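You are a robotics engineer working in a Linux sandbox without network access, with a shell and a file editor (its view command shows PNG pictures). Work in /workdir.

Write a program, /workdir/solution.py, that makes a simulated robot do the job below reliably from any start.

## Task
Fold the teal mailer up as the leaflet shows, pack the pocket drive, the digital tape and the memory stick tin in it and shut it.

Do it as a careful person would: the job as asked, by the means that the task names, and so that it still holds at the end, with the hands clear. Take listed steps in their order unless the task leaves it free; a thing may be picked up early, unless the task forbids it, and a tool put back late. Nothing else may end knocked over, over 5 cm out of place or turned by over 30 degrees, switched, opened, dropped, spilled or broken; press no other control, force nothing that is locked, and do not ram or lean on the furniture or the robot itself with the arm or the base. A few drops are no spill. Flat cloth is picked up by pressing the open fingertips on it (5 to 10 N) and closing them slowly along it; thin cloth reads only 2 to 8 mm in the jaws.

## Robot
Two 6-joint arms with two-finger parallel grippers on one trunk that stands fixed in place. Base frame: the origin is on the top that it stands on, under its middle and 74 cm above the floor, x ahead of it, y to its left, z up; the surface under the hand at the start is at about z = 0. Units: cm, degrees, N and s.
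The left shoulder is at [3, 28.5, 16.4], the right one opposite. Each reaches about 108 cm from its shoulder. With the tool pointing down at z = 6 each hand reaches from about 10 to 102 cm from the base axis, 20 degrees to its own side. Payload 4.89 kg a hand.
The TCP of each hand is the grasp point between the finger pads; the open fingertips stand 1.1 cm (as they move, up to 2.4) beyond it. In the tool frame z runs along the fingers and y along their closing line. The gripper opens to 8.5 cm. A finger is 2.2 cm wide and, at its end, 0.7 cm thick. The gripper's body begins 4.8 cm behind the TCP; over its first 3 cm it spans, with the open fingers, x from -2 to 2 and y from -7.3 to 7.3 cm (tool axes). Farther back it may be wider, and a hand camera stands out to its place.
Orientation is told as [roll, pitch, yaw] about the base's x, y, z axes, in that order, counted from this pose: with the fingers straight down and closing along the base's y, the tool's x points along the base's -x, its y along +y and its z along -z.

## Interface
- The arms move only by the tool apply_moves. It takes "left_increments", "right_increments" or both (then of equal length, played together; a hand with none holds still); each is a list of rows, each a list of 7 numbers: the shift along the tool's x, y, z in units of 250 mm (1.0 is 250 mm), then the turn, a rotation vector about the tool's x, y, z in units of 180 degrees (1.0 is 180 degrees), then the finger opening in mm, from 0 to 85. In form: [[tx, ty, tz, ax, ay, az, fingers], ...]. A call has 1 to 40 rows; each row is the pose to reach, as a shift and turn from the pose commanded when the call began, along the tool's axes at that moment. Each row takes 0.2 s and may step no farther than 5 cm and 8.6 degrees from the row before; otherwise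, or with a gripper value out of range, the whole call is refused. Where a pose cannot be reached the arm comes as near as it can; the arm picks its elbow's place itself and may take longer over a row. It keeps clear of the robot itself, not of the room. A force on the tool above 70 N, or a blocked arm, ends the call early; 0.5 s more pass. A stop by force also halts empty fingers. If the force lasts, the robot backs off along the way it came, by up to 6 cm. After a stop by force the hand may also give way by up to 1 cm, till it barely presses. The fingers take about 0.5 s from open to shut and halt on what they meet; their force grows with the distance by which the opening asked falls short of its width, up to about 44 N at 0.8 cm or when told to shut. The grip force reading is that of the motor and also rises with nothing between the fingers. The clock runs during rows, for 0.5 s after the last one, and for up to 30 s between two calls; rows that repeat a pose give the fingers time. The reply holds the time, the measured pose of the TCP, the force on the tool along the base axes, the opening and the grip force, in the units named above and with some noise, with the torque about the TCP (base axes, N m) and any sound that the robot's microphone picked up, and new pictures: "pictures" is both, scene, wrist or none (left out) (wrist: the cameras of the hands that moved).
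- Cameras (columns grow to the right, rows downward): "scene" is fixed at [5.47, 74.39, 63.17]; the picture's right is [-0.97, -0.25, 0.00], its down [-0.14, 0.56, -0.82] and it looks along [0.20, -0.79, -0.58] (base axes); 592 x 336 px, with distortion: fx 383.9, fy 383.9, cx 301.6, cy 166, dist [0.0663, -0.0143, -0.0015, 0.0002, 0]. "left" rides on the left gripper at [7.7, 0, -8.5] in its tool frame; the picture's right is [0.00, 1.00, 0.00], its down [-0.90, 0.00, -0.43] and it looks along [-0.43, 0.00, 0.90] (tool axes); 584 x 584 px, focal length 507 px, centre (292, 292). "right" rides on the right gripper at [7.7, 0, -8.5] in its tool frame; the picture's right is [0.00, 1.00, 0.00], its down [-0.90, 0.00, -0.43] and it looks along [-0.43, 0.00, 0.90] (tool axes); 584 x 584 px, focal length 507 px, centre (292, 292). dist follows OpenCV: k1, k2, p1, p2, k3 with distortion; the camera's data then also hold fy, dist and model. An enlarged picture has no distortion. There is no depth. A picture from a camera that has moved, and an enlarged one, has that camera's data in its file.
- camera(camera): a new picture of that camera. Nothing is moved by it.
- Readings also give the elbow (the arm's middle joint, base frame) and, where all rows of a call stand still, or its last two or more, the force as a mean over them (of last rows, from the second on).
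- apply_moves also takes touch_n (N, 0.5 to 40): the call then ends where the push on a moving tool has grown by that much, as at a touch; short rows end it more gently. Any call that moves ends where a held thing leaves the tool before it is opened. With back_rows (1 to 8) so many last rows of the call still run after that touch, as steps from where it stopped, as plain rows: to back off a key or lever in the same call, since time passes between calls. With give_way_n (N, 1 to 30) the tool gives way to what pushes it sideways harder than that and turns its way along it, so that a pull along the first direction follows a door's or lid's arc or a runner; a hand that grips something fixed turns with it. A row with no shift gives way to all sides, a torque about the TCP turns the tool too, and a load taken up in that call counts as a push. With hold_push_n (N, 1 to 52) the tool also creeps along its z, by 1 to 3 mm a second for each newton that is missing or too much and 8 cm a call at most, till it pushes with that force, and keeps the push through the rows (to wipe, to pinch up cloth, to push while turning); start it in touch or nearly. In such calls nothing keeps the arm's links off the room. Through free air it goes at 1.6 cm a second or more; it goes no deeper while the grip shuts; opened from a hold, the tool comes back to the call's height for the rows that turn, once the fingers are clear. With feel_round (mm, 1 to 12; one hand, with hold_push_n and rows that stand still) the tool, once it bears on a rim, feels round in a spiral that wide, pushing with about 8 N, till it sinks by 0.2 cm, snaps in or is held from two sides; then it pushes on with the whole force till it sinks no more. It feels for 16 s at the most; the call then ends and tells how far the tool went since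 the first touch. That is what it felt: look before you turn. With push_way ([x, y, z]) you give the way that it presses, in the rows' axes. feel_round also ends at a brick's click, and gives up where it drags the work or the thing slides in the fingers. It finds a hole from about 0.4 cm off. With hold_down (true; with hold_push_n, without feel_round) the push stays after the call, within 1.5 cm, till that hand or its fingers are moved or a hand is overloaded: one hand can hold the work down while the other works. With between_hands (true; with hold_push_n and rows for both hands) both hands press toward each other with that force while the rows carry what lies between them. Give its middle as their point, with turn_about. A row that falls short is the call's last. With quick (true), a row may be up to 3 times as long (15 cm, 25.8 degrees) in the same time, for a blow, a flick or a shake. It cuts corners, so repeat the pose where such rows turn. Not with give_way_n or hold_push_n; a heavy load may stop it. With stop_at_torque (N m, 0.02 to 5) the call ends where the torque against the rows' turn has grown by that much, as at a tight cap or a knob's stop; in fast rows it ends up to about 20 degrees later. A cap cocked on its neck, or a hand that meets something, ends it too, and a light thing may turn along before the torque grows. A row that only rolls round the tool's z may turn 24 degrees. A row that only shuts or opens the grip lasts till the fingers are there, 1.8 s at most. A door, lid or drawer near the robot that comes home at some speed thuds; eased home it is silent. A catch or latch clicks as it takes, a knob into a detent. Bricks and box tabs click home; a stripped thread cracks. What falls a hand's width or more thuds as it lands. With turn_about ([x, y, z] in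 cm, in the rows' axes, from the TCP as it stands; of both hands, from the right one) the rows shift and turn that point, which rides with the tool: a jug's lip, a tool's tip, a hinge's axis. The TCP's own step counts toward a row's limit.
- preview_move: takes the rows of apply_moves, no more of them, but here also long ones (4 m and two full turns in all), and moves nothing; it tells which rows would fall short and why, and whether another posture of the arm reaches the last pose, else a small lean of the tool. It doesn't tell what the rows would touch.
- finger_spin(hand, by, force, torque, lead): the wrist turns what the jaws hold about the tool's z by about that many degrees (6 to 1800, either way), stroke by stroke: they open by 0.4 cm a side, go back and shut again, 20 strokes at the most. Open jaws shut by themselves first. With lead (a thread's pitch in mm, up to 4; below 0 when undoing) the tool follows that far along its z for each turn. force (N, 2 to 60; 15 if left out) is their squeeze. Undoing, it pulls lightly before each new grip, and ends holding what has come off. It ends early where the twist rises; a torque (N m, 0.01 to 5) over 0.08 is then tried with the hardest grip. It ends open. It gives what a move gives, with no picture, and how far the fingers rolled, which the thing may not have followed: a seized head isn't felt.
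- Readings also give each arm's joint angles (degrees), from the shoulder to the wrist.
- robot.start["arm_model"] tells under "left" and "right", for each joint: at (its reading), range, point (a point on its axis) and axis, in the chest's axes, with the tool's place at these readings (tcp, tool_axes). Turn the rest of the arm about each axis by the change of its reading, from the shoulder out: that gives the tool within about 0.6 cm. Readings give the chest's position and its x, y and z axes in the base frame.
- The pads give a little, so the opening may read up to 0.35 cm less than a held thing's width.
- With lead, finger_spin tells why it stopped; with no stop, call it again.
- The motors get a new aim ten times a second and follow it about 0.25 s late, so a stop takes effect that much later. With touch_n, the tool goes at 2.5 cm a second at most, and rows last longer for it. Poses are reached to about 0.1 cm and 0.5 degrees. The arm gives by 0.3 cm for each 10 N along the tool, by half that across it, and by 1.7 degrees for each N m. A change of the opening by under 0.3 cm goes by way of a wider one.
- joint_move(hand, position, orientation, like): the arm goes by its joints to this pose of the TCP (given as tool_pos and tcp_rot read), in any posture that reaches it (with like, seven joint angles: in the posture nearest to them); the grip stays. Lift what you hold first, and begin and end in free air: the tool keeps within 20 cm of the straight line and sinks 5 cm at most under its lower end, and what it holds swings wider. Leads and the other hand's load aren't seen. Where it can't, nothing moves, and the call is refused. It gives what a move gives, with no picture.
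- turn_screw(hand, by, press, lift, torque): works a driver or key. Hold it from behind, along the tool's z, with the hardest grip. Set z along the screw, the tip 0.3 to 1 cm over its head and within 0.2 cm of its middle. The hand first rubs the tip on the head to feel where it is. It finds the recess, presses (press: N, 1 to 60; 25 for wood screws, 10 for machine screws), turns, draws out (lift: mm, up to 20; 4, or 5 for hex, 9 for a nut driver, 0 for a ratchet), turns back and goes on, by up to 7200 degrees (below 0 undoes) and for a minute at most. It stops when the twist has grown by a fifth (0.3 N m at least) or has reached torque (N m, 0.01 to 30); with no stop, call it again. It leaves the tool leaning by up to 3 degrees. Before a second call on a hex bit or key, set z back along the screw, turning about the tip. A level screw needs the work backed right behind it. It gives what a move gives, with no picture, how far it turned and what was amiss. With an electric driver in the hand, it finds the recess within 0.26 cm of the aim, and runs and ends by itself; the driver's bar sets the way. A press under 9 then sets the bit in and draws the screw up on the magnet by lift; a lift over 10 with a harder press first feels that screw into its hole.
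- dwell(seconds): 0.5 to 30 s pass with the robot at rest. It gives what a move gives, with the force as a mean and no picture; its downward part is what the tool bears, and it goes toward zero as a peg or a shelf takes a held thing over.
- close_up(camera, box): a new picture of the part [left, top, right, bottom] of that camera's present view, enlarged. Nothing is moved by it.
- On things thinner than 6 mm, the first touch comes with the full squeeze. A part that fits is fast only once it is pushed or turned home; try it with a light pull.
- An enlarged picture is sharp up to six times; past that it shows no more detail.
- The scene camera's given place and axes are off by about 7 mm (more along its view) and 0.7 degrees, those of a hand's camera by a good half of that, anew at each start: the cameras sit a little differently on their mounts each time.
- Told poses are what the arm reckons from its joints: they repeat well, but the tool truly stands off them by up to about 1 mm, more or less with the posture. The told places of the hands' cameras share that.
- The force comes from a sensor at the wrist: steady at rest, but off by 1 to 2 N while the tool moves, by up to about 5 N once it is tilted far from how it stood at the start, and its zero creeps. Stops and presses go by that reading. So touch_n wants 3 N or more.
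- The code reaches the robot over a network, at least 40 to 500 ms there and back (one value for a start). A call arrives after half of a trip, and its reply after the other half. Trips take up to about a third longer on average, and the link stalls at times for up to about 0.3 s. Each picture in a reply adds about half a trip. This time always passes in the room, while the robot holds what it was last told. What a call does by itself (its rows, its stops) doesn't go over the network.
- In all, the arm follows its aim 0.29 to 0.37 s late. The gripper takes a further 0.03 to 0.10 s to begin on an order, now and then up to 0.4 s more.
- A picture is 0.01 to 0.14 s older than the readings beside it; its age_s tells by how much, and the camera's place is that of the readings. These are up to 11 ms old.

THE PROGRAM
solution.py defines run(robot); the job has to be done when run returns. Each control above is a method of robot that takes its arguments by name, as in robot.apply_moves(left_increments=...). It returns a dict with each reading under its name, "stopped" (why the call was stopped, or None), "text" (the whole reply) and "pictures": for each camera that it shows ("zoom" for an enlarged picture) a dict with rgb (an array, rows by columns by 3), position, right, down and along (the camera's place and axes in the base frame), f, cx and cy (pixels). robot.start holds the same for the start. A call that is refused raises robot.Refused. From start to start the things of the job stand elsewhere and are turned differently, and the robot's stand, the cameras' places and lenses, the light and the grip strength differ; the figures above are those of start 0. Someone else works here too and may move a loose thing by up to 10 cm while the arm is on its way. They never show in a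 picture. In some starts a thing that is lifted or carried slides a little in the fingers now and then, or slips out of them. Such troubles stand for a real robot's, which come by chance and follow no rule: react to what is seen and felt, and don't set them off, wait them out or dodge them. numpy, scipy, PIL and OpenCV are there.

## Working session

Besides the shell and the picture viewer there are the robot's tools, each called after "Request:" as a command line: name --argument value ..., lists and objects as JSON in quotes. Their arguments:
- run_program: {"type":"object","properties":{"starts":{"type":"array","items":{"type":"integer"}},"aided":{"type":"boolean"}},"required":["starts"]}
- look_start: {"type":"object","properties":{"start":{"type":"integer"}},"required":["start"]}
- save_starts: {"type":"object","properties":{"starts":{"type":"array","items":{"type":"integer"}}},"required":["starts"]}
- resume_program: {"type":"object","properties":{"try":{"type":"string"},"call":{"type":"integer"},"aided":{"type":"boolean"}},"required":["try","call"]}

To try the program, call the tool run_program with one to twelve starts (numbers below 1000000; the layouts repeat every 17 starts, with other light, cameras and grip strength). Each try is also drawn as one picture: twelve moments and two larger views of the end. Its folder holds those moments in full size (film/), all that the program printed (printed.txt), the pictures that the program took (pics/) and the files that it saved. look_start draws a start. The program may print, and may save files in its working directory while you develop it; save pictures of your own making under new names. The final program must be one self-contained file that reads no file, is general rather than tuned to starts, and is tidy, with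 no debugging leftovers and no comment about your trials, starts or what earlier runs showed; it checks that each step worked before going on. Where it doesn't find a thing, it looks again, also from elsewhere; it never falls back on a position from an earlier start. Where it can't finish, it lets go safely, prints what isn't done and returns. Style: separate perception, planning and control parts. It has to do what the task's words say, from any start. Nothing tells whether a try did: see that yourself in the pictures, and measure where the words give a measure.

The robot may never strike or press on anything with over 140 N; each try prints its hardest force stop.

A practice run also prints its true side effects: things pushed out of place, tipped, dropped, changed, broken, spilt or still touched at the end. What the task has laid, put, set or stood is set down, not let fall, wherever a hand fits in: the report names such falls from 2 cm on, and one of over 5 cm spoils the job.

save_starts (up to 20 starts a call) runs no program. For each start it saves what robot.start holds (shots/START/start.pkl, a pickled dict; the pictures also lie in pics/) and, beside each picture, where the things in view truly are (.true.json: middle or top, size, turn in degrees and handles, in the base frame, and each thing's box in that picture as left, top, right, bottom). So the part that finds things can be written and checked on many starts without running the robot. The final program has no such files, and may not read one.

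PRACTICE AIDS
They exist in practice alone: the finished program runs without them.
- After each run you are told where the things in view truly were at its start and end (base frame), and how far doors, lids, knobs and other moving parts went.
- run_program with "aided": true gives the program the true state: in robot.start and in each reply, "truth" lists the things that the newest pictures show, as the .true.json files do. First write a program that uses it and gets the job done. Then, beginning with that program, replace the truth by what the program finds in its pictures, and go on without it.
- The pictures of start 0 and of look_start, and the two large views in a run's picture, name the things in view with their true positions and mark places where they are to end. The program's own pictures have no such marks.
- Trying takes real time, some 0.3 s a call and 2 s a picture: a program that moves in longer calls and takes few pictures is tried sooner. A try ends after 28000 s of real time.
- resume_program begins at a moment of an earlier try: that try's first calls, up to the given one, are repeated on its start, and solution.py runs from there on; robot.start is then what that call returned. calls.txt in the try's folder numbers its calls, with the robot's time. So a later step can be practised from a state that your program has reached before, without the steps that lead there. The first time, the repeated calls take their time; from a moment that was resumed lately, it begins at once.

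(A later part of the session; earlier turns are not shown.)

```bash
cd /workdir && cat src/30_planning.py src/40_control.py
```

```text
# ======================================================================================
# Planning
# ======================================================================================

ENOUGH_ROOM, AMPLE_ROOM = 0.2, 2.5
NOMINAL = Frame(0, 0, -90)


class Rehearsal:
    """Stands in for the hands, and only notes the poses that a step takes them through."""

    def __init__(self, step, *variant):
        self.aim, self.moments, self.clicks = {}, [], 0
        step(self, NOMINAL, *variant)

    def move(self, paths, **_):
        marks = lambda pose: np.array([pose.tip, pose.tip + pose.rot @ (8, 0, -HAND_LENGTH)])
        for hand, path in paths.items():
            for pose in path:
                self.aim[hand], other = pose, self.aim.get(OTHER[hand])
                if not any(h == hand and o is other and np.abs(marks(p) - marks(pose)).max() < 1.2 for h, p, o in self.moments):
                    self.moments.append((hand, pose, other))

    def knead(self, hand, waypoints):
        self.move({hand: waypoints})

    def at(self, hand):
        return self.aim[hand]

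    def ignore(self, *_):
        return 1

    travel = move
    before_touch = expect = feel = force = grip = press_down = wait = width = ignore


def carried(points, places):
    """Points given about the nominal frame, for the mailer at each of the places (x, y, yaw)."""
    turned = np.exp(1j * np.radians(places[:, 2:] - NOMINAL.yaw)) * (points[:, 0] + 1j * points[:, 1])
    return np.stack(np.broadcast_arrays(turned.real + places[:, :1], turned.imag + places[:, 1:2], points[:, 2]), -1)


def gap(first, second):
    """The least distance between two sets of balls, for each row of sets."""
    a, b = first[..., :3], second[..., :3]
    squares = np.sum(a * a, -1)[..., None] + np.sum(b * b, -1)[..., None, :] - 2 * a @ np.swapaxes(b, -1, -2)
    return (np.sqrt(np.abs(squares)) - first[..., 3:] - second[..., None, :, 3]).min((-1, -2), initial=99)


def as_balls(points):
    return np.concatenate([points, np.zeros(points.shape[:-1] + (1,))], -1)


def card_points(folds):
    return Mailer(NOMINAL, folds).place(RIM_PANEL, RIM_POINT)


def thinned(points, spacing):
    """The outermost point in each square of that size."""
    points = points[np.argsort(-np.linalg.norm(points[:, :2], axis=1))]
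    return points[np.unique(np.floor(points[:, :2] / spacing), axis=0, return_index=True)[1]]


def carried_arm(hand, pose, places):
    rots = Rotation.from_rotvec(np.radians(places[:, 2:] - NOMINAL.yaw) * UP).as_matrix() @ pose.rot
    return arm_balls(hand, carried(pose.tip[None], places)[:, 0], rots, np.full(len(places), pose.grip))


def wrist_room(places, hand, pose):
    """How far the wrist is from being too near to its shoulder, or too far from it."""
    wrist = carried(pose.tip[None] - HAND_LENGTH * pose.rot[:, 2], places)[:, 0] - SHOULDER[hand]
    reach = np.linalg.norm(wrist, axis=1)
    return np.min([reach - 28.5, 80 - reach, np.linalg.norm(wrist[:, :2], axis=1) - 19,
                   (175 - np.abs(wrap(pose.yaw + places[:, 2] - NOMINAL.yaw - MIDDLE_YAW[hand]))) / 4], 0)


def hand_room(table, places, hand, pose, other=None, card=np.zeros((0, 3))):
    """How much room an arm has to spare, to its own limits and to all that is about it."""
    balls, swing, roll = carried_arm(hand, pose, places)
    yaw = wrap(pose.yaw + places[:, 2] - NOMINAL.yaw, MIDDLE_YAW[hand])
    lower = balls[:, :WRIST_BALL + 2]
    rooms = [wrist_room(places, hand, pose), (168 - np.abs(wrap(roll, swing - yaw))) / 4, gap(lower, ARM_FEET),
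             gap(balls, POST), gap(balls[:, WRIST_BALL + 1:], as_balls(carried(card, places)))]
    away = np.hypot(np.maximum(table.read(table.room_below, lower), 0), np.maximum(lower[..., 2:3] - table.LEVELS[1:], 0))
    rooms.append((away - lower[..., 3:]).min((1, 2)))
    if pose.tip[2] < 0.7:
        rooms.append(table.read(table.support, balls[:, 0]) - 2)
    if other:
        rooms.append(gap(balls, carried_arm(OTHER[hand], other, places)[0]) + 1)
    return np.min(rooms, 0)


def card_room(table, places, before, after):
    """How much room the card has while it goes from one set of folds to another.
    What stays flat slides under the post's foot."""
    start, end = card_points(before), card_points(after)
    rooms = [table.read(table.support, places) - 9]
    for room, height in ((table.flat_room, -1), (table.low_room, 0.5), (table.tall_room, 8)):
        points = np.vstack([start[end[:, 2] > height], end[end[:, 2] > height]])
        rooms.append(table.read(room, carried(thinned(points, 4), places)).min(1, initial=99))
    return np.min(rooms, 0)


def step_room(table, places, rehearsal, before, after):
    """The least room that the card and the arms have through a whole step, for each place."""
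    card = card_points(before)
    card = thinned(card[card[:, 2] > 18], 4)
    tests = [lambda some, moment=moment: wrist_room(some, *moment[:2]) for moment in rehearsal.moments]
    tests.append(lambda some: card_room(table, some, before, after))
    tests += [lambda some, moment=moment: hand_room(table, some, *moment, card)
              for first in range(7) for moment in rehearsal.moments[::-1][first::7]]
    room = np.full(len(places), 99.0)
    for test in tests:
        alive = np.flatnonzero(room > 0)
        if len(alive):
            room[alive] = np.minimum(room[alive], test(places[alive]))
    return room


def stage_rooms(table, places, stage, before):
    """The room for each variant of a stage (rows) at each place (columns)."""
    return np.array([step_room(table, places, Rehearsal(stage.step, *variant), before, {**before, **stage.folds})
                     for variant in stage.variants])


class Roadmap:
    """The cheapest ways to slide the mailer from where it is to each place of a grid."""
    STRIDE = np.array([1.5, 1.5, 6.0])
    TICKS = (np.arange(10, 52, 1.5), np.arange(-27, 28, 1.5), np.arange(0, 360, 6.0))
    PLACES = np.stack(np.meshgrid(*TICKS, indexing='ij'), -1).reshape(-1, 3)

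    def __init__(self, frame, tolls):
        self.start = np.array([*frame.xy, frame.yaw])
        numbers = np.arange(len(self.PLACES)).reshape([len(ticks) for ticks in self.TICKS])
        steps = [step for step in itertools.product((-1, 0, 1), repeat=3) if step > (0, 0, 0)]
        tails = np.tile(numbers[1:-1, 1:-1].ravel(), len(steps))
        heads = np.concatenate([np.roll(numbers, step, (0, 1, 2))[1:-1, 1:-1].ravel() for step in steps])
        lengths = np.repeat(np.linalg.norm(np.array(steps) * (1.5, 1.5, 2), axis=1), len(tails) // len(steps))
        graph = sparse.csr_matrix((lengths * (tolls[tails] + tolls[heads]) / 2, (tails, heads)), shape=(numbers.size,) * 2)
        origin = np.argmin(np.abs(wrap(self.PLACES - self.start) / self.STRIDE).sum(1))
        self.costs, self.parents = csgraph.dijkstra(graph, False, origin, return_predecessors=True)

    def route(self, goal):
        numbers = [goal]
        while self.parents[numbers[0]] >= 0:
            numbers.insert(0, self.parents[numbers[0]])
        places = np.vstack([self.start, self.PLACES[numbers]])
        places[:, 2] = np.degrees(np.unwrap(np.radians(places[:, 2])))
        return [Frame(*place) for place in (*ndimage.gaussian_filter1d(places, 1.0, axis=0, mode='nearest'), places[-1])]


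def plan_stage(table, mailer, stage, later=()):
    """Either (variant, None, None), to do the stage where the mailer lies, or (variant, hand, route)
    to bring it to a better place first; the hand is None while there is no wall to hold."""
    folds, places = mailer.folds, Roadmap.PLACES
    rooms = stage_rooms(table, np.array([[*mailer.frame.xy, mailer.frame.yaw]]), stage, folds)
    if rooms.max() > ENOUGH_ROOM:
        return stage.variants[rooms.argmax()], None, None
    sliding = card_room(table, places, folds, folds)
    goals = np.flatnonzero(sliding > 0)
    rooms = stage_rooms(table, places[goals], stage, folds)
    roomy = rooms.max(0) > ENOUGH_ROOM
    if not roomy.any():
        raise Failure('there is no room on the table for it')
    goals, rooms = goals[roomy], rooms[:, roomy]
    penalties = 15 * np.maximum(AMPLE_ROOM - rooms.max(0), 0) ** 2 + 0.25 * np.abs(wrap(places[goals, 2] - NOMINAL.yaw))
    hands = HANDS if folds.get('front', 0) > 60 else [None]
    lasting, reached = np.arange(len(goals)), {**folds, **stage.folds}
    for following in later if hands[0] else ():
        lasting = lasting[stage_rooms(table, places[goals[lasting]], following, reached).max(0) > 0.8]
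        penalties[lasting] -= 40
        reached.update(following.folds)
    options, passable = [], sliding > -3
    for hand in hands:
        tolls = np.where(passable, 1 + 3 * np.maximum(AMPLE_ROOM - sliding, 0) ** 2, 1e4)
        if hand:
            tolls[passable] += 30 * np.maximum(1 - hand_room(table, places[passable], hand, handle(hand, NOMINAL)), 0) ** 2
        roadmap = Roadmap(mailer.frame, tolls)
        totals = roadmap.costs[goals] + penalties
        best = np.argmin(totals)
        options.append((totals[best], stage.variants[rooms[:, best].argmax()], hand, roadmap.route(goals[best])))
    return min(options, key=lambda option: option[0])[1:]


# ======================================================================================
# Control
# ======================================================================================

ROW_SECONDS = 0.2
ARM_GIVE = np.array([0.015, 0.015, 0.03])   # cm for each newton, along the tool's axes


class Hands:
    """Moves the two hands through waypoints and keeps their latest readings."""

    def __init__(self, robot):
        self.robot = robot
        self.reply = robot.start
        self.aim = {}
        self.unsure = dict.fromkeys(HANDS, False)
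        self.clicks = 0
        self.ceiling = 44.0
        self.before_touch = lambda hand: None
        for hand in HANDS:
            joints = self.reply[hand + '_joint angles']
            self.aim[hand] = Pose((0, 0, 0), SIGN[hand] * (joints[0] - joints[6]), grip=min(85, self.width(hand) * 10))
            self.aim[hand] = self.at(hand)

    def at(self, hand):
        pose = Pose.from_reading(self.reply[hand + '_tool_pos'], self.reply[hand + '_tcp_rot'], self.aim[hand].yaw)
        return pose.but(grip=self.aim[hand].grip)

    def force(self, hand):
        return np.array(self.reply[hand + '_contact_force'])

    def width(self, hand):
        return self.reply[hand + '_grip_width']

    @staticmethod
    def _row_count(start, goal):
        angle = np.degrees(Rotation.from_matrix(start.rot.T @ start.toward(goal, 0.1).rot).magnitude()) * 10
        way = np.linalg.norm(goal.tip - start.tip)
        return int(np.ceil(max(1, angle / 7.8, way / (goal.speed * ROW_SECONDS) - 1e-6)))

    def _rows(self, paths):
        rows = {hand: [] for hand in paths}
        for hand, path in paths.items():
            for start, goal in zip([self.aim[hand]] + path, path):
                count = self._row_count(start, goal)
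                rows[hand] += [start.toward(goal, (k + 1) / count) for k in range(count)]
        length = max(map(len, rows.values()))
        return {hand: poses + poses[-1:] * (length - len(poses)) for hand, poses in rows.items()}

    def _increments(self, hand, poses):
        rot, tcp = self.aim[hand].rot, self.aim[hand].tcp
        return [[*((pose.tcp - tcp) @ rot / 25).tolist(),
                 *(Rotation.from_matrix(rot.T @ pose.rot).as_rotvec() / np.pi).tolist(), pose.grip] for pose in poses]

    def _note_aim(self, hand, last, pressed):
        """Keeps track of the pose that the robot counts its next rows from."""
        force, pose = self.force(hand), self.at(hand)
        if self.reply['stopped']:
            self.aim[hand], self.unsure[hand] = pose.but(grip=last.grip), False
        elif pressed or self.unsure[hand]:
            self.aim[hand] = last.but(tip=pose.tip - pose.rot @ (ARM_GIVE * (force @ pose.rot)))
            self.unsure[hand] = np.linalg.norm(force) > 2.5
        else:
            self.aim[hand] = last

    def _play(self, rows, **options):
        self.reply = self.robot.apply_moves(
            **{hand + '_increments': self._increments(hand, poses) for hand, poses in rows.items()}, **options)
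        for hand, poses in rows.items():
            self._note_aim(hand, poses[-1], 'hold_push_n' in options)
        self.clicks += self.reply['text'].count('click')
        if 'passed its limit' in (self.reply['stopped'] or ''):
            raise Failure('a hand met something hard')
        if 'out of reach' in self.reply['text']:
            raise Failure('a hand could not get where it had to go')
        return self.reply['stopped']

    def move(self, paths, **options):
        """Runs {hand: [waypoints]}; returns why the robot stopped early, or None."""
        rows = self._rows(paths)
        for first in range(0, len(next(iter(rows.values()))), 40):
            if self._play({hand: poses[first:first + 40] for hand, poses in rows.items()}, **options):
                return self.reply['stopped']
        return None

    def travel(self, paths):
        """Like move, but goes to each first waypoint over the top of everything."""
        over = lambda pose: pose.but(z=max(pose.tip[2], self.ceiling))
        return self.move({hand: [over(self.aim[hand]), over(path[0])] + path for hand, path in paths.items()})

    def knead(self, hand, waypoints):
        """Runs waypoints with card sliding between the jaws, which the robot may take for a lost hold."""
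        for pose in waypoints:
            for _ in range(3):
                if not self.move({hand: [pose]}):
                    break

    def wait(self, seconds):
        self.reply = self.robot.dwell(seconds=seconds)

    def feel(self, hand, shift, speed, newtons):
        """Creeps along `shift` until something is touched; tells whether it was."""
        return bool(self.move({hand: [self.aim[hand].but(shift, speed=speed)]}, touch_n=newtons))

    def press_down(self, hand, newtons, rows=6):
        """Bears down from just above the card, and goes on doing so till the hand is moved."""
        pose = self.aim[hand]
        self.move({hand: [pose] * rows}, hold_push_n=newtons, hold_down=True, push_way=(-UP @ pose.rot).tolist())

    def grip(self, hand, opening):
        self.move({hand: [self.aim[hand].but(grip=opening)]})
        return self.width(hand)

    @staticmethod
    def expect(condition, trouble):
        if not condition:
            raise Failure(trouble)

    def picture(self, hand):
        return self.robot.camera(camera=hand)['pictures'][hand]
```

```bash
cd /workdir && cat src/50_steps.py src/60_job.py
```

```text
# ======================================================================================
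# Steps
# ======================================================================================

SETTING_TIME = 3.6           # seconds for which a crease is held, so that it takes a set


def chain_contact(links, folds, lean, inset):
    """Where a fingertip must be (distance out from the first crease, height) to hold a chain of
    panels at these folds from outside, `inset` from the chain's free edge."""
    slopes = np.cumsum(folds)
    edge = sum(link * heading(slope) for link, slope in zip(links, slopes)) + [0, CARD / 2]
    edge = edge + CARD / 2 * heading(slopes[-1] - 90)
    return edge - inset * heading(max(slopes[-1], 90 - lean))


class Pusher:
    """A shut hand that works with its narrow side in an upright plane across a crease."""

    def __init__(self, hand, frame, out, crease, along=0.0, camera=1):
        self.hand, self.frame, self.out, self.camera = hand, frame, np.array(out, float), camera
        self.origin = self.out * crease + np.abs(self.out[::-1]) * along

    def pose(self, reach, z, lean=0.0, speed=22.0):
        return hand_pose(self.hand, self.frame, [*(self.origin + self.out * reach), z], self.camera * self.out,
                         self.out * lean, speed=speed, contact=(-self.camera * FINGER_HALF_WIDTH, 0, 0))

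    def where(self, pose):
        corner = self.frame.from_base(pose.tip - self.camera * FINGER_HALF_WIDTH * pose.rot[:, 0])
        return (corner[:2] - self.origin) @ self.out, corner[2]


def touching(hand, frame, panel, spot, folds, camera, lean, speed=8.0):
    """The pose in which the shut fingertips just touch that spot of a panel's outer face."""
    point = on_panel(panel, *spot, folds)
    normal = frame.rot @ (on_panel(panel, *spot, folds, outside=CARD / 2 + 1) - point)
    pose = hand_pose(hand, frame, point, camera, lean)
    across = np.abs(normal @ pose.rot)
    return pose.but(normal * (FINGER_HALF_WIDTH * across[0] + PAD * across[1]), speed=speed)


def press_on(hands, hand, frame, spot, camera, lean=(0, 0), entry=(0, 0)):
    """Sets a shut fingertip on the card and holds it down. Returns the hand's way out."""
    pose = hand_pose(hand, frame, (*spot, CARD + 0.35), camera, lean)
    way = [pose.but((*frame.direction(entry), 0), z=10), pose.but(z=9)]
    hands.travel({hand: way})
    hands.before_touch(hand)
    hands.move({hand: [pose.but(z=2, speed=14), pose.but(speed=7)]})
    hands.press_down(hand, 30)
    return way[::-1]


def press_on_floor(hands, hand, frame):
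    s = SIGN[hand]
    return press_on(hands, hand, frame, (6.5 * s, -0.7), (s, 0), entry=(9 * s, -1.5))


def handle(hand, frame, z=3.0, grip=0.0, v=-FLOOR_V, speed=22.0):
    """The pose of a hand that holds the front wall."""
    return hand_pose(hand, frame, (4 * SIGN[hand], v, z), (SIGN[hand], 0), grip=grip, speed=speed)


def take_handle(hands, hand, frame, z):
    hands.travel({hand: [handle(hand, frame, 9, 46, -6.7)]})
    hands.before_touch(hand)
    hands.move({hand: [handle(hand, frame, 5, 46, -6.7, 12), handle(hand, frame, z, 46, speed=8)] + [handle(hand, frame, z)] * 4})
    hands.expect(0.08 < hands.width(hand) < 0.8, 'the front wall is not between the fingers')


def leave_handle(hand, frame, z):
    return [handle(hand, frame, z, 30)] * 2 + [handle(hand, frame, 11, 30)]


def side_hold(hand, frame, z=1.4, grip=0.0, v=0.0, speed=22.0):
    """The pose of a hand that holds its own side's double wall."""
    return hand_pose(hand, frame, (SIGN[hand] * 9.48, v, z), (0, -1), (0, -15), grip, speed)


def hold_side(hands, hand, frame):
    """Takes the hand's own double wall lightly between the fingers. Returns the way out."""
    over = side_hold(hand, frame, 9.5, 28, -4.7)
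    way = [over.but(frame.rot @ (6 * SIGN[hand], -1, 1)), over]
    hands.travel({hand: way})
    hands.before_touch(hand)
    hands.move({hand: [side_hold(hand, frame, 4, 28, -3.2, 10)] + [side_hold(hand, frame, 4, 7, -3.2)] * 3})
    hands.expect(0.8 < hands.width(hand) < 1.6, 'the side wall is not between the fingers')
    return [side_hold(hand, frame, 4, 28, -3.2)] * 2 + way[::-1]


def lift_edge(hands, pusher, edge, panel, top):
    """Catches a flat panel's free edge with the side of a fingertip and swings it up to `top`."""
    hand, preload, rows = pusher.hand, 0.35, round(top / 9)
    hands.move({hand: [pusher.pose(edge + 0.8, 2), pusher.pose(edge + 0.8, 0.25, speed=8)]})
    hands.feel(hand, (0, 0, -0.7), 0.25, 3)
    if not hands.feel(hand, (*pusher.frame.direction(-1.8 * pusher.out), 0), 0.45, 4):
        return
    reach, z = pusher.where(hands.at(hand))
    arc = [pusher.pose(reach - preload * k / 2, z) for k in (1, 2)]
    for k in range(1, rows + 1):
        out, up = panel * heading(top * k / rows)
        arc.append(pusher.pose(reach - preload - panel + out - 0.5 * k / rows, z + up))
    hands.move({hand: arc})


def raise_front_wall(hands, frame, hand, u, holder_camera):
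    """Card springs back, so each wall is bent far past square and held there for a while."""
    pusher = Pusher(hand, frame, (0, -1), FLOOR_V, u)

    def at(fold, inset, lean, speed):
        return pusher.pose(*chain_contact([WALL], [fold], 20, inset), lean, speed)

    way_out = press_on(hands, OTHER[hand], frame, (u, 9), (holder_camera, 0.3))
    hands.travel({hand: [pusher.pose(WALL + 0.8, 10), pusher.pose(WALL + 0.8, 5)]})
    lift_edge(hands, pusher, WALL, WALL, 70)
    hands.move({hand: [pusher.pose(WALL + 1, 7, 10), pusher.pose(WALL + 0.3, 1.2, 20, 10)]
                + [at(fold, 2.4, 20, 7) for fold in (32, 45, 60, 75, 90)]
                + [at(112, 2, 15, 7), at(135, 1.5, 10, 7), at(160, 1.4, 0, 0.7)]})
    hands.wait(SETTING_TIME)
    hands.move({hand: [at(fold, 1.5, 10, 10) for fold in (135, 110, 85)] + [pusher.pose(2, 11)]})
    hands.move({OTHER[hand]: way_out})


def raise_back_wall(hands, frame, hand):
    """The other hand lifts the tuck's edge, so that this one gets under the lid from the side."""
    s, other, reach = SIGN[hand], OTHER[hand], WALL + LID + TUCK
    pusher = Pusher(other, frame, (0, 1), FLOOR_V, 2.5 * s, camera=-1)

    def folds(angles):
        return dict(zip(('back', 'lid', 'tuck'), angles))

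    def beside(u, z, speed=22):
        return hand_pose(hand, frame, (s * u, 29, z), (s, 0), (35 * s, 0), speed=speed, contact=(FINGER_HALF_WIDTH, 0, 0))

    def under(angles, depth):
        return hand_pose(hand, frame, on_panel('tuck', 8.25 * s, 29.2, folds(angles)), (s, 0), (35 * s, 0), speed=6,
                         contact=(-FINGER_HALF_WIDTH, 0, -depth))

    def behind(panel, v, angles, speed=8, lean=15):
        return hand_pose(hand, frame, on_panel(panel, 3 * s, v, folds(angles)), (0, 1), (0, lean), speed=speed,
                         contact=(-FINGER_HALF_WIDTH, 0, 0))

    take_handle(hands, hand, frame, 1.2)
    hands.move({hand: [handle(hand, frame, 0.95)]})
    hands.travel({other: [pusher.pose(reach + 0.8, 6)]})
    lift_edge(hands, pusher, reach, TUCK, 64)
    hands.move({other: [pusher.pose(reach + 0.3, 7), pusher.pose(reach - 2, 12)]})
    way_out = press_on(hands, other, frame, (-18.5 * s, 2), (-s, 0), (-15 * s, 0))
    hands.move({hand: leave_handle(hand, frame, 1.2) + [beside(12, 10), beside(12, 2), beside(12, 0.2, 8)]})
    hands.move({hand: [beside(11.5, 0.15, 3), beside(8.8, 0.15, 3)]})
    hands.move({hand: [under((6, 6, 32), 3)] + [under((back, 13, 36), 3.5) for back in (15, 28, 40)]})
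    hands.move({hand: [behind('tuck', 27, (62, 13, 33)), behind('lid', 24, (80, 12, 30)), behind('lid', 20, (95, 10, 30)),
                       behind('lid', 15, (108, 5, 30)), behind('back', 11.6, (120,))]})
    hands.move({hand: [behind('back', 11.7, (135,), lean=10), behind('back', 11.8, (160,), 0.7, 5)]})
    hands.wait(SETTING_TIME)
    hands.move({hand: [behind('back', 11.6, (back,), 10) for back in (135, 115, 95, 75)] + [behind('lid', 20, (75,), 20)]})
    hands.move({other: way_out})


def ear_paths(hand, frame, wall):
    """The way in, which bends an ear well past square, and the way out. At the back wall the
    hand leans outward and forward, to pass the lid's wing."""
    s, w, name = SIGN[hand], 1 if wall == 'back' else -1, f'{hand} {wall} ear'

    def stance(fold):
        if wall == 'front':
            return (0, -1), np.array([20 * s, 6]) * np.interp(fold, (0, 60), (0, 1))
        part = np.interp(fold, (0, 70), (0, 1))
        return heading(-30 - 15 * part) * (s, 1), (s * (43 - 7 * part), -15 * part)

    def free(u, v, z, fold, speed=22):
        return hand_pose(hand, frame, (s * u, w * v, z), *stance(fold), speed=speed)

    def at(fold, speed=8):
        spot = (s * (EAR_U + 4.4), w * (FLOOR_V + 2.2))
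        return touching(hand, frame, name, spot, {wall: 90, name: fold}, *stance(fold), speed)

    approach = [free(19.5, 4, 7, 0), free(18, 12.3, 4, 0)] if wall == 'back' else [free(13.4, 12, 10, 0)]
    sweep = [at(fold) for fold in (0, 20, 40, 60, 80, 100, 120, 135, 148)]
    leave = [at(fold, 12) for fold in (120, 100, 80, 65)] + [free(16, 2.5, 3, 70), free(18, 2, 9, 70)]
    return approach + [free(13.4, 12, 2.6, 0, 15)] + sweep, leave


def fold_ears(hands, frame, hand):
    way_out = press_on_floor(hands, OTHER[hand], frame)
    for wall, go in (('back', hands.travel), ('front', hands.move)):
        bend, leave = ear_paths(hand, frame, wall)
        go({hand: bend})
        hands.wait(SETTING_TIME)
        hands.move({hand: leave})
    hands.move({OTHER[hand]: way_out})


def roll_paths(hand, frame):
    """The inner finger swings the strip up and bends it over; the outer one comes down behind it."""
    s = SIGN[hand]

    def jaws(folds, spot, lean=0, grip=None, spare=0.0, speed=6):
        slopes = np.cumsum(folds)
        out, z = sum(link * heading(slope) for link, slope in zip((WALL, WALL_TOP, spot, 0.8), (*slopes, slopes[-1] - 90)))
        if grip is None:
            grip, speed = 10 * (CARD / 2 + spare - out - 0.55), 3
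        return hand_pose(hand, frame, (s * (FLOOR_U + out), -0.8, z + CARD / 2), (0, -1), (s * lean, 0), grip, speed,
                         contact=(0, s * (grip / 20 + 0.55), finger_length(grip) - TIP - 0.55))

    swing = [jaws((0, 0, 20), 9.5, 25, 0, speed=20), jaws((0, 0, 25), 6.5, 25, 0, speed=10), jaws((0, 0, 42), 5, 25, 0)]
    swing += [jaws((outer, 8, 56), 4.6, lean, grip) for outer, lean, grip in (
        (2, 25, 0), (20, 20, 0), (40, 14, 0), (50, 11, 10), (60, 8, 20), (70, 5, 30), (80, 2, 40), (88, 0, 48), (94, 0, 55))]
    roll = [jaws((92, 15, 75), 4.5, spare=1.3), jaws((91, 20, 90), 4.4, spare=0.7), jaws((90, 20, 105), 4.3, spare=0.1),
            jaws((90, 25, 120), 4.3), jaws((90, 42, 122), 4.3), jaws((90, 58, 120), 4.3)]
    return swing, roll


def roll_side(hands, frame, hand, hold):
    """Stands the outer wall up, rolls the inner one over the ears and presses its tabs home."""
    pusher = Pusher(hand, frame, (SIGN[hand], 0), FLOOR_U, -0.8)
    reach = WALL + WALL_TOP + INNER_WALL
    way_out = hold(hands, OTHER[hand], frame)
    hands.travel({hand: [pusher.pose(reach + 0.8, 6)]})
    lift_edge(hands, pusher, reach, INNER_WALL, 70)
    swing, roll = roll_paths(hand, frame)
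    hands.move({hand: [pusher.pose(reach + 0.6, 7, 15)] + swing})
    hands.clicks = 0
    hands.knead(hand, roll + [side_hold(hand, frame, 2.4, 14, speed=4), side_hold(hand, frame, 1.4, 14, speed=4)])
    hands.expect(hands.grip(hand, 7) > 0.8, 'the side wall is not between the fingers')
    hands.move({hand: [side_hold(hand, frame, 0.1, 7, speed=1)]})
    hands.press_down(hand, 46, 14)
    hands.grip(hand, 14)
    hands.press_down(hand, 46, 10)
    hands.move({hand: [side_hold(hand, frame, 1.6, 14, speed=4), side_hold(hand, frame, 9.5, 28, -2.5, 12),
                       side_hold(hand, frame, 11, 28, -5).but(frame.rot @ (6 * SIGN[hand], 0, 0))]})
    hands.move({OTHER[hand]: way_out})
    hands.expect(hands.clicks, 'its tabs did not click home')


def fold_wing(hands, frame, hand):
    s, name = SIGN[hand], hand + ' wing'

    def at(fold, speed=8):
        folds = {'back': 85, 'lid': -np.interp(fold, (90, 150), (0, 8)), name: fold}
        lean = (s * np.interp(fold, (0, 90, 160), (35, 30, 10)), -np.interp(fold, (0, 90, 160), (-20, 10, 32)))
        return touching(hand, frame, name, (s * (WING_U + 5.0), FLOOR_V + WALL + 5.3), folds,
                        heading(np.interp(fold, (0, 160), (20, -70))) * (s, 1), lean, speed)

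    way_out = hold_side(hands, OTHER[hand], frame)
    hands.travel({hand: [at(-20).but(frame.rot @ (s * 6, 0, 0))]})
    hands.move({hand: [at(fold) for fold in (-20, 0, 20, 40, 60, 80, 100, 120, 140, 150, 158)]})
    hands.wait(SETTING_TIME)
    hands.move({hand: [at(fold, 10) for fold in (140, 120, 100, 80, 60)] + [at(60).but(frame.rot @ (s * 6, -4, 0))]})
    hands.move({OTHER[hand]: way_out})


def crease_tuck(hands, frame, hand):
    """Bends the tuck only briefly: its spring against the front wall is to keep the lid shut."""

    def edge(tuck, lid, above=0.0, speed=4):
        point = on_panel('tuck', 0, FLOOR_V + WALL + LID + TUCK, {'back': 85.7, 'lid': lid, 'tuck': tuck})
        return hand_pose(hand, frame, point + (0, np.interp(tuck, (60, 95), (0, 0.3)), above), (0, -1), (0, -12), speed=speed)

    way_out = hold_side(hands, OTHER[hand], frame)
    hands.travel({hand: [edge(29.4, -4.7, 4, 22), edge(29.4, -4.7, 0.3, 8)]})
    hands.move({hand: [edge(*angles) for angles in ((40, -4.7), (50, -4), (62, -3), (75, -2), (88, -1), (100, 0), (108, 0))]})
    hands.move({hand: [edge(tuck, 0, 0.5, 8) for tuck in (90, 70, 50)] + [edge(50, 0, 4, 10)]})
    hands.move({OTHER[hand]: way_out})


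def lid_jaws(hand, frame, lid, tuck, on_lid, on_tuck, back=87, speed=6):
    """Open jaws astride the tuck's crease, their tips that far from it on the lid and on the tuck."""
    folds, crease = {'back': back, 'lid': lid, 'tuck': tuck}, FLOOR_V + WALL + LID
    rear, front = on_panel('lid', 0, crease - on_lid, folds), on_panel('tuck', 0, crease + on_tuck, folds)
    grip = 10 * np.linalg.norm(rear - front)
    return hand_pose(hand, frame, (rear + front) / 2, (SIGN[hand], 0), (0, -bearing((rear - front)[1:])), grip, speed,
                     contact=(0, 0, finger_length(grip) - TIP))


def shut_lid(hands, frame, hand):
    """Holds the tuck bent until it is well behind the front wall; the other hand backs the box."""
    s, other = SIGN[hand], OTHER[hand]
    backing = touching(other, frame, 'back', (0, FLOOR_V + 1.5), {'back': 85}, (-0.7 * s, 0.7), (-22 * s, 38))
    way_in = [backing.but(frame.rot @ (-13 * s, 3, 3)), backing.but(frame.rot @ (0, 2, 0))]

    def jaws(*shape):
        return lid_jaws(hand, frame, *shape)

    def on_top(lid, lean, grip, speed=4):
        point = on_panel('lid', 0, FLOOR_V + WALL + LID - 4, {'back': 87, 'lid': lid})
        return hand_pose(hand, frame, point, (s, 0), (0, lean), grip, speed,
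                         contact=(0, -s * grip / 20, finger_length(grip) - TIP))

    hands.travel({other: way_in[:1]})
    hands.before_touch(other)
    hands.move({other: [way_in[1], backing.but(speed=4)]})
    hands.travel({hand: [jaws(-8, 40, 1, 6).but(z=28), jaws(-10, 45, 1, 6).but((0, 0, 1.5))]})
    hands.move({hand: [jaws(-5, 54, 1, 5.2), jaws(-3, 65, 1.3, 5), jaws(0, 75, 1.5, 4.8)]})
    hands.knead(hand, [jaws(2, 90, 2, 4.5), jaws(5, 108, 2.5, 4.5), jaws(20, 108, 3, 4.5), jaws(40, 108, 3.5, 4.5),
                       jaws(56, 108, 4, 4.2), jaws(67, 108, 4, 3.7), jaws(76, 100, 4, 3), on_top(77, -18, 55), on_top(78, -5, 62)])
    hands.move({hand: [on_top(85, 8, 66), on_top(90, 12, 66), on_top(94, 12, 66, 1)]})
    hands.wait(SETTING_TIME)
    hands.move({hand: [on_top(88, 12, 66, 2), on_top(60, 12, 66, 10)], other: way_in[::-1]})


# ======================================================================================
# The job
# ======================================================================================

Stage = collections.namedtuple('Stage', 'name step variants folds')
EITHER_HAND = [('left',), ('right',)]

TRAY_STAGES = [
    Stage('front wall', raise_front_wall, list(itertools.product(HANDS, (-6, -3, 3, 6), (-1, 1))), {'front': 87}),
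    Stage('back wall', raise_back_wall, EITHER_HAND, {'back': 86, 'lid': 0, 'tuck': 28}),
    *[Stage(hand + ' ears', fold_ears, [(hand,)], {hand + ' front ear': 82, hand + ' back ear': 82}) for hand in HANDS],
    *[Stage(hand + ' side wall', roll_side, [(hand, hold)], {hand + ' outer': 90, hand + ' top': 90, hand + ' inner': 90})
      for hand, hold in (('right', press_on_floor), ('left', hold_side))],
]
LID_STAGES = [
    *[Stage(hand + ' wing', fold_wing, [(hand,)], {hand + ' wing': 94}) for hand in HANDS],
    Stage('tuck flap', crease_tuck, EITHER_HAND, {'tuck': 54}),
    Stage('lid', shut_lid, EITHER_HAND, {'lid': 93, 'tuck': 86}),
]
```

```bash
cd /workdir && cat dev/build.sh dev/hooks.py dev/show.sh dev/exp_pack.py dev/plan_test.py dev/why.py dev/geo.py dev/data.py
```

```text
#!/bin/bash
# build.sh [exp file]: dev build with hooks; no argument = final build
cd /workdir
if [ -z "$1" ]; then cat src/*.py > solution.py; else cat src/*.py dev/hooks.py $1 > solution.py; fi
python -m py_compile solution.py
# ---------------- dev hooks ----------------
import json as _json, sys as _sys, pickle as _pickle
np.set_printoptions(suppress=True, linewidth=200)
LOG = open('log.txt', 'w')
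def log(*a):
    print(*a, file=LOG); LOG.flush()
SH = {'front wall':'F','back wall':'B','lid':'L','tuck flap':'T','left front ear':'lfe','right front ear':'rfe','left back ear':'lbe','right back ear':'rbe','left outer wall':'lo','left wall top':'lt','left inner wall':'li','right outer wall':'ro','right wall top':'rt','right inner wall':'ri','left lid wing':'lw','right lid wing':'rw'}
TRUTH = {}
SHOWN = {}
def note_truth(r):
    for t in r.get('truth') or []: TRUTH[t['name']] = t
    s = []
    names = [t['name'] for t in r.get('truth') or []]
    if 'teal mailer' in names:
        m = TRUTH['teal mailer']; v = (tuple(m['centre']), m['yaw'], m['tilt'])
        if SHOWN.get('M') != v: s.append(f"M{m['centre']} y{m['yaw']:.0f} t{m['tilt']}"); SHOWN['M'] = v
    for k, v in SH.items():
        if 'teal mailer ' + k in names:
            a = TRUTH['teal mailer ' + k]['now']
            if abs(a - SHOWN.get(v, 0)) >= 1.5: s.append(f"{v}={a:.0f}"); SHOWN[v] = a
    for k in ('pocket drive', 'digital tape', 'memory stick tin'):
        if k in names:
            m = TRUTH[k]; v = (tuple(m['centre']), m['yaw'], m['tilt'])
            if SHOWN.get(k) != v: s.append(f"{k.split()[-1]}{m['centre']} y{m['yaw']:.0f} t{m['tilt']}"); SHOWN[k] = v
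    return ' '.join(s)
def true_frame():
    m = TRUTH['teal mailer']
    return Frame(m['centre'][0], m['centre'][1], m['yaw'])
class Spy:
    """Wraps the robot: logs each call; with PEEK adds a scene picture (for the truth)."""
    def __init__(s, robot, peek):
        s._r = robot; s.start = robot.start; s.Refused = robot.Refused; s.peek = peek; s.n = 0
        log('start', note_truth(robot.start))
    def __getattr__(s, name):
        f = getattr(s._r, name)
        def call(**kw):
            if name == 'apply_moves' and s.peek and 'pictures' not in kw: kw['pictures'] = s.peek
            r = f(**kw); s.n += 1
            fr = _sys._getframe(1); where = []
            while fr and len(where) < 2:
                if fr.f_code.co_name not in ('move', '_play', 'call', '<dictcomp>', '<listcomp>', 'go'): where.append(fr.f_code.co_name)
                fr = fr.f_back
            tru = note_truth(r)
            txt = f"{s.n} {'<'.join(where)} {r.get('t')}"
            if name in ('apply_moves', 'dwell'):
                F = true_frame() if 'teal mailer' in TRUTH else FRAME[0]
                for h in HANDS:
                    if h + '_increments' in kw or np.linalg.norm(r[h + '_contact_force']) > 2:
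                        p = Pose.from_reading(r[h + '_tool_pos'], r[h + '_tcp_rot'], 0)
                        txt += f" {h[0].upper() if h + '_increments' in kw else h[0]}"
                        if h + '_increments' in kw: txt += "(%.1f %.1f %.2f) g%.2f " % (*F.from_base(p.tip), r[h + '_grip_width'])
                        txt += "f(%.0f %.0f %.0f)" % tuple(np.array(r[h + '_contact_force']) @ F.rot + 0.0)
                extra = [l for l in r['text'].split('\n') if not l.startswith(('t:', 'left_', 'right_', 'chest', 'left joints', 'right joints', 'pictures', 'truth')) and 'mean' not in l]
                txt += ' ' + ' '.join(e[:110] for e in extra)
            log(txt.replace('-0 ', '0 ').replace('-0)', '0)'), '|', tru)
            if name == 'camera' and kw['camera'] != 'scene':
                _pickle.dump({'pic': r['pictures'][kw['camera']], 'hand': kw['camera'], 'truth': dict(TRUTH), 'reply': {k: v for k, v in LAST[0].items() if k not in ('pictures', 'truth')}}, open(f'view{s.n:03d}.pkl', 'wb'))
            if name in ('apply_moves', 'dwell'): LAST[0] = r
            return r
        return call
FRAME = [BASE]; LAST = [{}]
def zoom(robot, P, half=50):
    pic = SCENE[0] = SCENE[0] or robot.camera(camera='scene')['pictures']['scene']
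    d = np.array(P) - np.array(pic['position']); z = d @ np.array(pic['along'])
    x = pic['cx'] + pic['f'] * (d @ np.array(pic['right'])) / z; y = pic['cy'] + pic['f'] * (d @ np.array(pic['down'])) / z
    return robot.close_up(camera='scene', box=[max(0, int(x - half * 1.4)), max(0, int(y - half)), min(592, int(x + half * 1.4)), min(336, int(y + half))])
SCENE = [None]

def begin(robot, peek='scene'):
    robot = Spy(robot, peek); H = Hands(robot); LAST[0] = robot.start
    SCENE[0] = robot.camera(camera='scene')['pictures']['scene']
    for h in HANDS:
        if robot.start[h + '_grip_force'] > 10 or H.width(h) < 0.15: H.aim[h].grip = 0
        if np.linalg.norm(H.force(h)) > 2.5: H.reply = dict(H.reply, stopped=None); H._note_aim(h, H.aim[h], True)
    return robot, H, true_frame()
cd /workdir; d=${D:-$(dev/last.sh)}; sed -e 's/<<module>//; s/<run//; s/ g0.00//g; s/: the force on the tool changed[^|]*/ /; s/  */ /g' $d/log.txt | cut -c1-230 | grep -v '^[0-9]* zoom.*| $' | tail -n +${FROM:-1}; echo $d; tail -1 $d/calls.txt; python dev/mont.py tmp/m.png ${1:-3} ${2:-450} $d/pics/*zoom.png
def run(robot):
    robot, H, F = begin(robot)
    h = 'right'
    H.move({h: [side_hold(h, F, 11, 30, -2), side_hold(h, F, 1.6, 30, speed=10)]})
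    H.move({h: [side_hold(h, F, 1.6, 14)] * 2 + [side_hold(h, F, 0.0, 14, speed=1)]})
    H.press_down(h, 46, 10)
    H.move({h: [side_hold(h, F, 3.5, 14, -2.5, speed=4)]})
    H.move({h: [side_hold(h, F, 3.5, 0, -2.5)] * 3})
    F = Frame(30, -6, -90)
    H.move({h: [side_hold(h, F, 3.5, 0, -2.5, speed=6)]})
    H.move({h: [side_hold(h, F, 3.5, 30, -2.5)] * 2 + [side_hold(h, F, 11, 30, -4), side_hold(h, F, 14, 30).but((8, -10, 0))]})
    h = 'left'; level = CARD
    for name, width, thick in (('pocket drive', 5.5, 1.6), ('digital tape', 5.8, 1.6), ('memory stick tin', 4.5, 1.7)):
        t = TRUTH[name]; I = Frame(*t['centre'][:2], t['yaw'] + 90)
        lean = 28; g = 10 * width + 14
        def at(frame, z, grip, v=0, speed=22): return hand_pose(h, frame, (0, v + 0.3, z), (0, -1), (0, -lean), grip, speed, contact=(0, 0, finger_length(10 * width) - TIP))
        H.move({h: [H.aim[h].but(z=14), at(I, 14, g), at(I, 4, g), at(I, 1.5, g, speed=6)]})
        H.move({h: [at(I, 1.5, 0)] * 3})
        H.move({h: [at(I, 3, 0, speed=5), at(I, 11, 0, speed=15)] + [at(I, 11, 0)] * 3}); log(H.reply.get('left_mean force'))
        H.move({h: [at(F, 11, 0, -3, 15).but((0, 12, 0), speed=15), at(F, 11, 0, -3, 15), at(F, 9.5, 0, 0.3, 8), at(F, level + 1.5, 0, 0.3, 6)]})
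        H.feel(h, (0, 0, -1.2), 0.4, 4)
        H.move({h: [H.aim[h].but(grip=g)] * 2 + [at(F, 11, g, -1.5, 12)]})
        level += thick
    zoom(robot, F.to_base((0, 0, 5)), 45)
    for h in HANDS:
        o = OTHER[h]; at = wing_paths(h, F); s = SIGN[h]
        H.move({h: [at(-20).but(F.rot @ (s * 6, -12, 0))], o: [side_hold(o, F, 12, 30, -5).but(F.rot @ (-s * 6, 0, 0)), side_hold(o, F, 10, 30, -4.7), side_hold(o, F, 4, 30, -3.2, 10)]})
        H.move({o: [side_hold(o, F, 4, 0, -3.2)] * 3, h: [at(-20).but(F.rot @ (s * 6, 0, 0)), at(-20)]})
        H.move({h: [at(a) for a in (0, 20, 40, 60, 80, 100, 120, 140, 150, 160)]})
        H.wait(4)
        H.move({h: [at(a, 10) for a in (140, 120, 100, 80, 60)] + [at(60).but(F.rot @ (s * 6, -4, 0))]})
        zoom(robot, F.to_base((0, 0, 10)), 60)
        H.move({o: [side_hold(o, F, 4, 25, -3.2)] * 2 + [side_hold(o, F, 10, 25, -4.7), side_hold(o, F, 12, 25, -5).but(F.rot @ (-s * 8, 0, 0))]})
    zoom(robot, F.to_base((0, 0, 10)), 60)
import sys; sys.path.insert(0,'dev')
from data import *
import os
def table_of(d):
    vs,mounts=survey_views(d); m,xy,yaw=pickle.load(open(d+'/cal.pkl','rb'))
    for h in HANDS: mounts[h][:]=m[h]
    M=Mailer(Frame(*xy,yaw),{}); its=[Frame(*vs[-1].truth[n]['centre'][:2],vs[-1].truth[n]['yaw']+90) for n in ITEMS]
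    return Table(vs,M,its),M,its
if __name__=='__main__':
  for d in [d for d in SURVEYS if not sys.argv[1:] or d.split('start')[-1] in sys.argv[1:]]:
    tb,M,its=table_of(d); print(d[-11:],M.frame.xy,round(M.frame.yaw))
    for k,st in enumerate(TRAY_STAGES+LID_STAGES):
        t=time.time(); after={**M.folds,**st.folds}
        try:
            var,hand,route=plan_stage(tb,M,st,(TRAY_STAGES+LID_STAGES)[k+1:])
            F=route[-1] if route else M.frame
            r=step_room(tb,np.array([[*F.xy,F.yaw]]),Rehearsal(st.step,*var),M.folds,after)[0]
            txt=f"{[v for v in var if not callable(v)]} room {r:.1f}"
            if route:
                P=np.array([[*f.xy,f.yaw] for f in route]); txt+=f" by {hand} to {F.xy} {wrap(F.yaw):.0f} n={len(route)} card {card_room(tb,P,M.folds,M.folds).min():.1f}"+(f" hand {hand_room(tb,P,hand,handle(hand,NOMINAL)).min():.1f}" if hand else '')
        except Failure as e: txt=str(e); F=M.frame
        print('  ',st.name,txt,f'{time.time()-t:.0f}s'); M=Mailer(F,after)
import sys; sys.path.insert(0,'dev')
from plan_test import *
import inspect,re
src=open('src/30_planning.py').read(); a=src.index('def hand_room('); b=src.index('def card_room(')
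g=dict(G); exec(src[a:b].replace('return np.min(rooms, 0)','return np.array(rooms)[:,0]'),g)
def why(tb,name,place,variants=None):
    folds={}
    for st in TRAY_STAGES+LID_STAGES:
        after={**folds,**st.folds}
        if st.name==name: break
        folds=after
    P=np.array([place],float); card=card_points(folds); card=thinned(card[card[:,2]>18],4)
    for var in variants or st.variants:
        R=Rehearsal(st.step,*var); w={}
        for h,p,o in R.moments:
            r=g['hand_room'](tb,P,h,p,o,card)
            names=['wrist','j6','feet','post','card']+['thing']+(['support'] if p.tip[2]<1 else [])+(['other'] if o else [])
            for n,x in zip(names,r):
                if x<w.get(n,(3,))[0]: w[n]=(round(x,1),h[0],NOMINAL.from_base(p.tip).round())
        print(name,place,[v for v in var if not callable(v)],len(R.moments),'cardroom %.1f'%card_room(tb,P,folds,after)[0],'; '.join(f'{n} {x[0]} {x[1]}{x[2]}' for n,x in sorted(w.items(),key=lambda t:t[1][0])[:4]))
"""Offline clearance between the hand and the card."""
import glob,numpy as np
G={}
for f in sorted(glob.glob('/workdir/src/*.py')): exec(open(f).read(),G)
globals().update(G)
np.set_printoptions(suppress=True,precision=2,linewidth=200)
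def _samples(o,step=0.4):
    pts=[]
    for a,b in zip(o,np.roll(o,-1,0)):
        n=int(np.linalg.norm(b-a)/step)+1; pts+=[a+(b-a)*k/n for k in range(n)]
    lo,hi=o.min(0),o.max(0)
    for u in np.arange(lo[0],hi[0],step*1.6):
        for v in np.arange(lo[1],hi[1],step*1.6):
            if cv2.pointPolygonTest(o[:,:2].astype('f'),(u,v),False)>0: pts.append((u,v,CARD/2))
    return np.array(pts)
SAMP={n:_samples(p[3]) for n,p in PANELS.items()}
def box(P,lo,hi):
    d=np.maximum(np.array(lo)-P,P-np.array(hi)); return np.linalg.norm(np.maximum(d,0),axis=1)+np.minimum(d.max(1),0)
def link(P,a,b,r,hx):
    a,b=np.array(a),np.array(b); q=P[:,1:]-a; t=np.clip(q@(b-a)/((b-a)@(b-a)),0,1); d=np.stack([np.linalg.norm(q-t[:,None]*(b-a),axis=1)-r,abs(P[:,0])-hx],1)
    return np.linalg.norm(np.maximum(d,0),axis=1)+np.minimum(d.max(1),0)
def hand_sdf(pose,P):
    """dict part -> distances; coordinates x, |y|, h above the shut tip"""
    Q=(P-pose.tip)@pose.rot; Q[:,2]*=-1; Q[:,1]=abs(Q[:,1])
    g=pose.grip/20; t=TIP-finger_length(pose.grip); k=g/4.25
    kn=(5.6+0.7*np.sin(k*1.5),8.7+2.3*k)
    parts={'pad':box(Q,(-1.1,g-(0.7 if g==0 else 0),t),(1.1,g+0.65,t+3.8)),
     'backing':box(Q,(-0.8,g,t+0.6),(0.8,g+1.25,t+4.6)),
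     'links':np.min([link(Q,(g+0.8,t+4.5),(g+2.6,t+4.9),0.6,1.4),link(Q,(g+2.6,t+4.9),kn,0.7,1.4),link(Q,kn,(3.06,10.7),0.75,1.4),link(Q,(g+0.8,t+4.5),(1.3,10.1),0.6,1.95)],0),
     'body':np.min([box(Q,(-2,-3.0,7.2),(2,3.0,12)),box(Q,(-3,-4.0,10),(3,4.0,13)),np.maximum(np.hypot(Q[:,0],Q[:,1])-4,np.maximum(12-Q[:,2],Q[:,2]-33))],0),
     'backbox':box(Q,(-5.3,-1.6,10.7),(0,1.6,14.4)),'camera':box(Q,(0,-1.8,10.5),(9.8,1.8,14.4))}
    return parts
def card(folds,frame=BASE):
    return {n:frame.to_base(SAMP[n]@r.T+s) for n,(r,s) in panel_placements(folds).items()}
def clear(pose,pts,skip=(),only=None):
    """(distance, panel, part) list; pad/backing may touch the panels in skip"""
    out=[]
    for n,P in pts.items():
        if only and n not in only: continue
        for part,d in hand_sdf(pose,P).items():
            if n in skip and part in('pad','backing'): continue
            out.append((round(d.min()-CARD/2,2),n,part))
    return sorted(out)
def worst(pose,pts,skip=(),k=3):
    seen=[];o=[]
    for d,n,p in clear(pose,pts,skip):
        if n not in seen: seen.append(n); o.append(f'{n}/{p} {d}')
    return '; '.join(o[:k])
"""Offline access to saved views."""
import glob,pickle,time,sys,numpy as np,cv2
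G={}
for f in sorted(glob.glob('/workdir/src/*.py')): exec(compile(open(f).read(),f,'exec'),G)
globals().update({k:v for k,v in G.items() if not k.startswith('__')})
np.set_printoptions(suppress=True,precision=2,linewidth=200)
NAMES={'front':'front wall','back':'back wall','lid':'lid','tuck':'tuck flap'}
for s in ('left','right'):
    NAMES.update({f'{s} front ear':f'{s} front ear',f'{s} back ear':f'{s} back ear',f'{s} wing':f'{s} lid wing',f'{s} outer':f'{s} outer wall',f'{s} top':f'{s} wall top',f'{s} inner':f'{s} inner wall'})
def load(f,mounts=None):
    d=pickle.load(open(f,'rb')); r=d['reply']; balls=[TRUNK]
    for h in HANDS:
        p=Pose.from_reading(r[h+'_tool_pos'],r[h+'_tcp_rot'],0)
        balls.append(arm_balls(h,p.tip[None],p.rot[None],[min(85,10*r[h+'_grip_width'])])[0][0])
    m=mounts[d['hand']] if mounts else np.array(d.get('mount',np.zeros(6)))
    v=View(d['pic'],d['hand'],m,np.vstack(balls)); v.truth=d['truth']; v.file=f; v.reply=r
    return v
def true_mailer(v):
    m=v.truth['teal mailer']
    return Mailer(Frame(*m['centre'][:2],m['yaw']),{k:v.truth['teal mailer '+n]['now'] for k,n in NAMES.items() if 'teal mailer '+n in v.truth})
def draw(v,mailer=None,gain=1.3):
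    im=np.clip(v.rgb[:,:,::-1]*gain,0,255).astype(np.uint8).copy(); im[~v.seen]=im[~v.seen]//2+np.array([60,0,60],np.uint8)
    if mailer:
        for (*_,o),face,rot,sh in zip(PANELS.values(),mailer.facing(v),mailer.rots,mailer.shifts):
            cv2.polylines(im,[np.round(np.clip(v.project((o+face)@rot.T+sh),-2e4,2e4)*16).astype(np.int32)],True,(0,255,255),1,cv2.LINE_AA,4)
    return im
def sheet(ims,cols,w,out='/workdir/tmp/v.png',names=None):
    ims=[cv2.resize(im,(w,w*im.shape[0]//im.shape[1]),interpolation=cv2.INTER_AREA) for im in ims]
    for im,n in zip(ims,names or []): cv2.putText(im,n,(4,14),0,0.45,(0,255,255))
    ims+=[ims[0]*0]*(-len(ims)%cols)
    cv2.imwrite(out,np.vstack([np.hstack(ims[i:i+cols]) for i in range(0,len(ims),cols)]))
def survey_views(d):
    mounts={h:np.zeros(6) for h in HANDS}
    return [load(f,mounts) for f in sorted(glob.glob(d+'/view*.pkl'))[:6]],mounts
SURVEYS=sorted(glob.glob('/workdir/runs/032_*')+glob.glob('/workdir/runs/014_*'))
```

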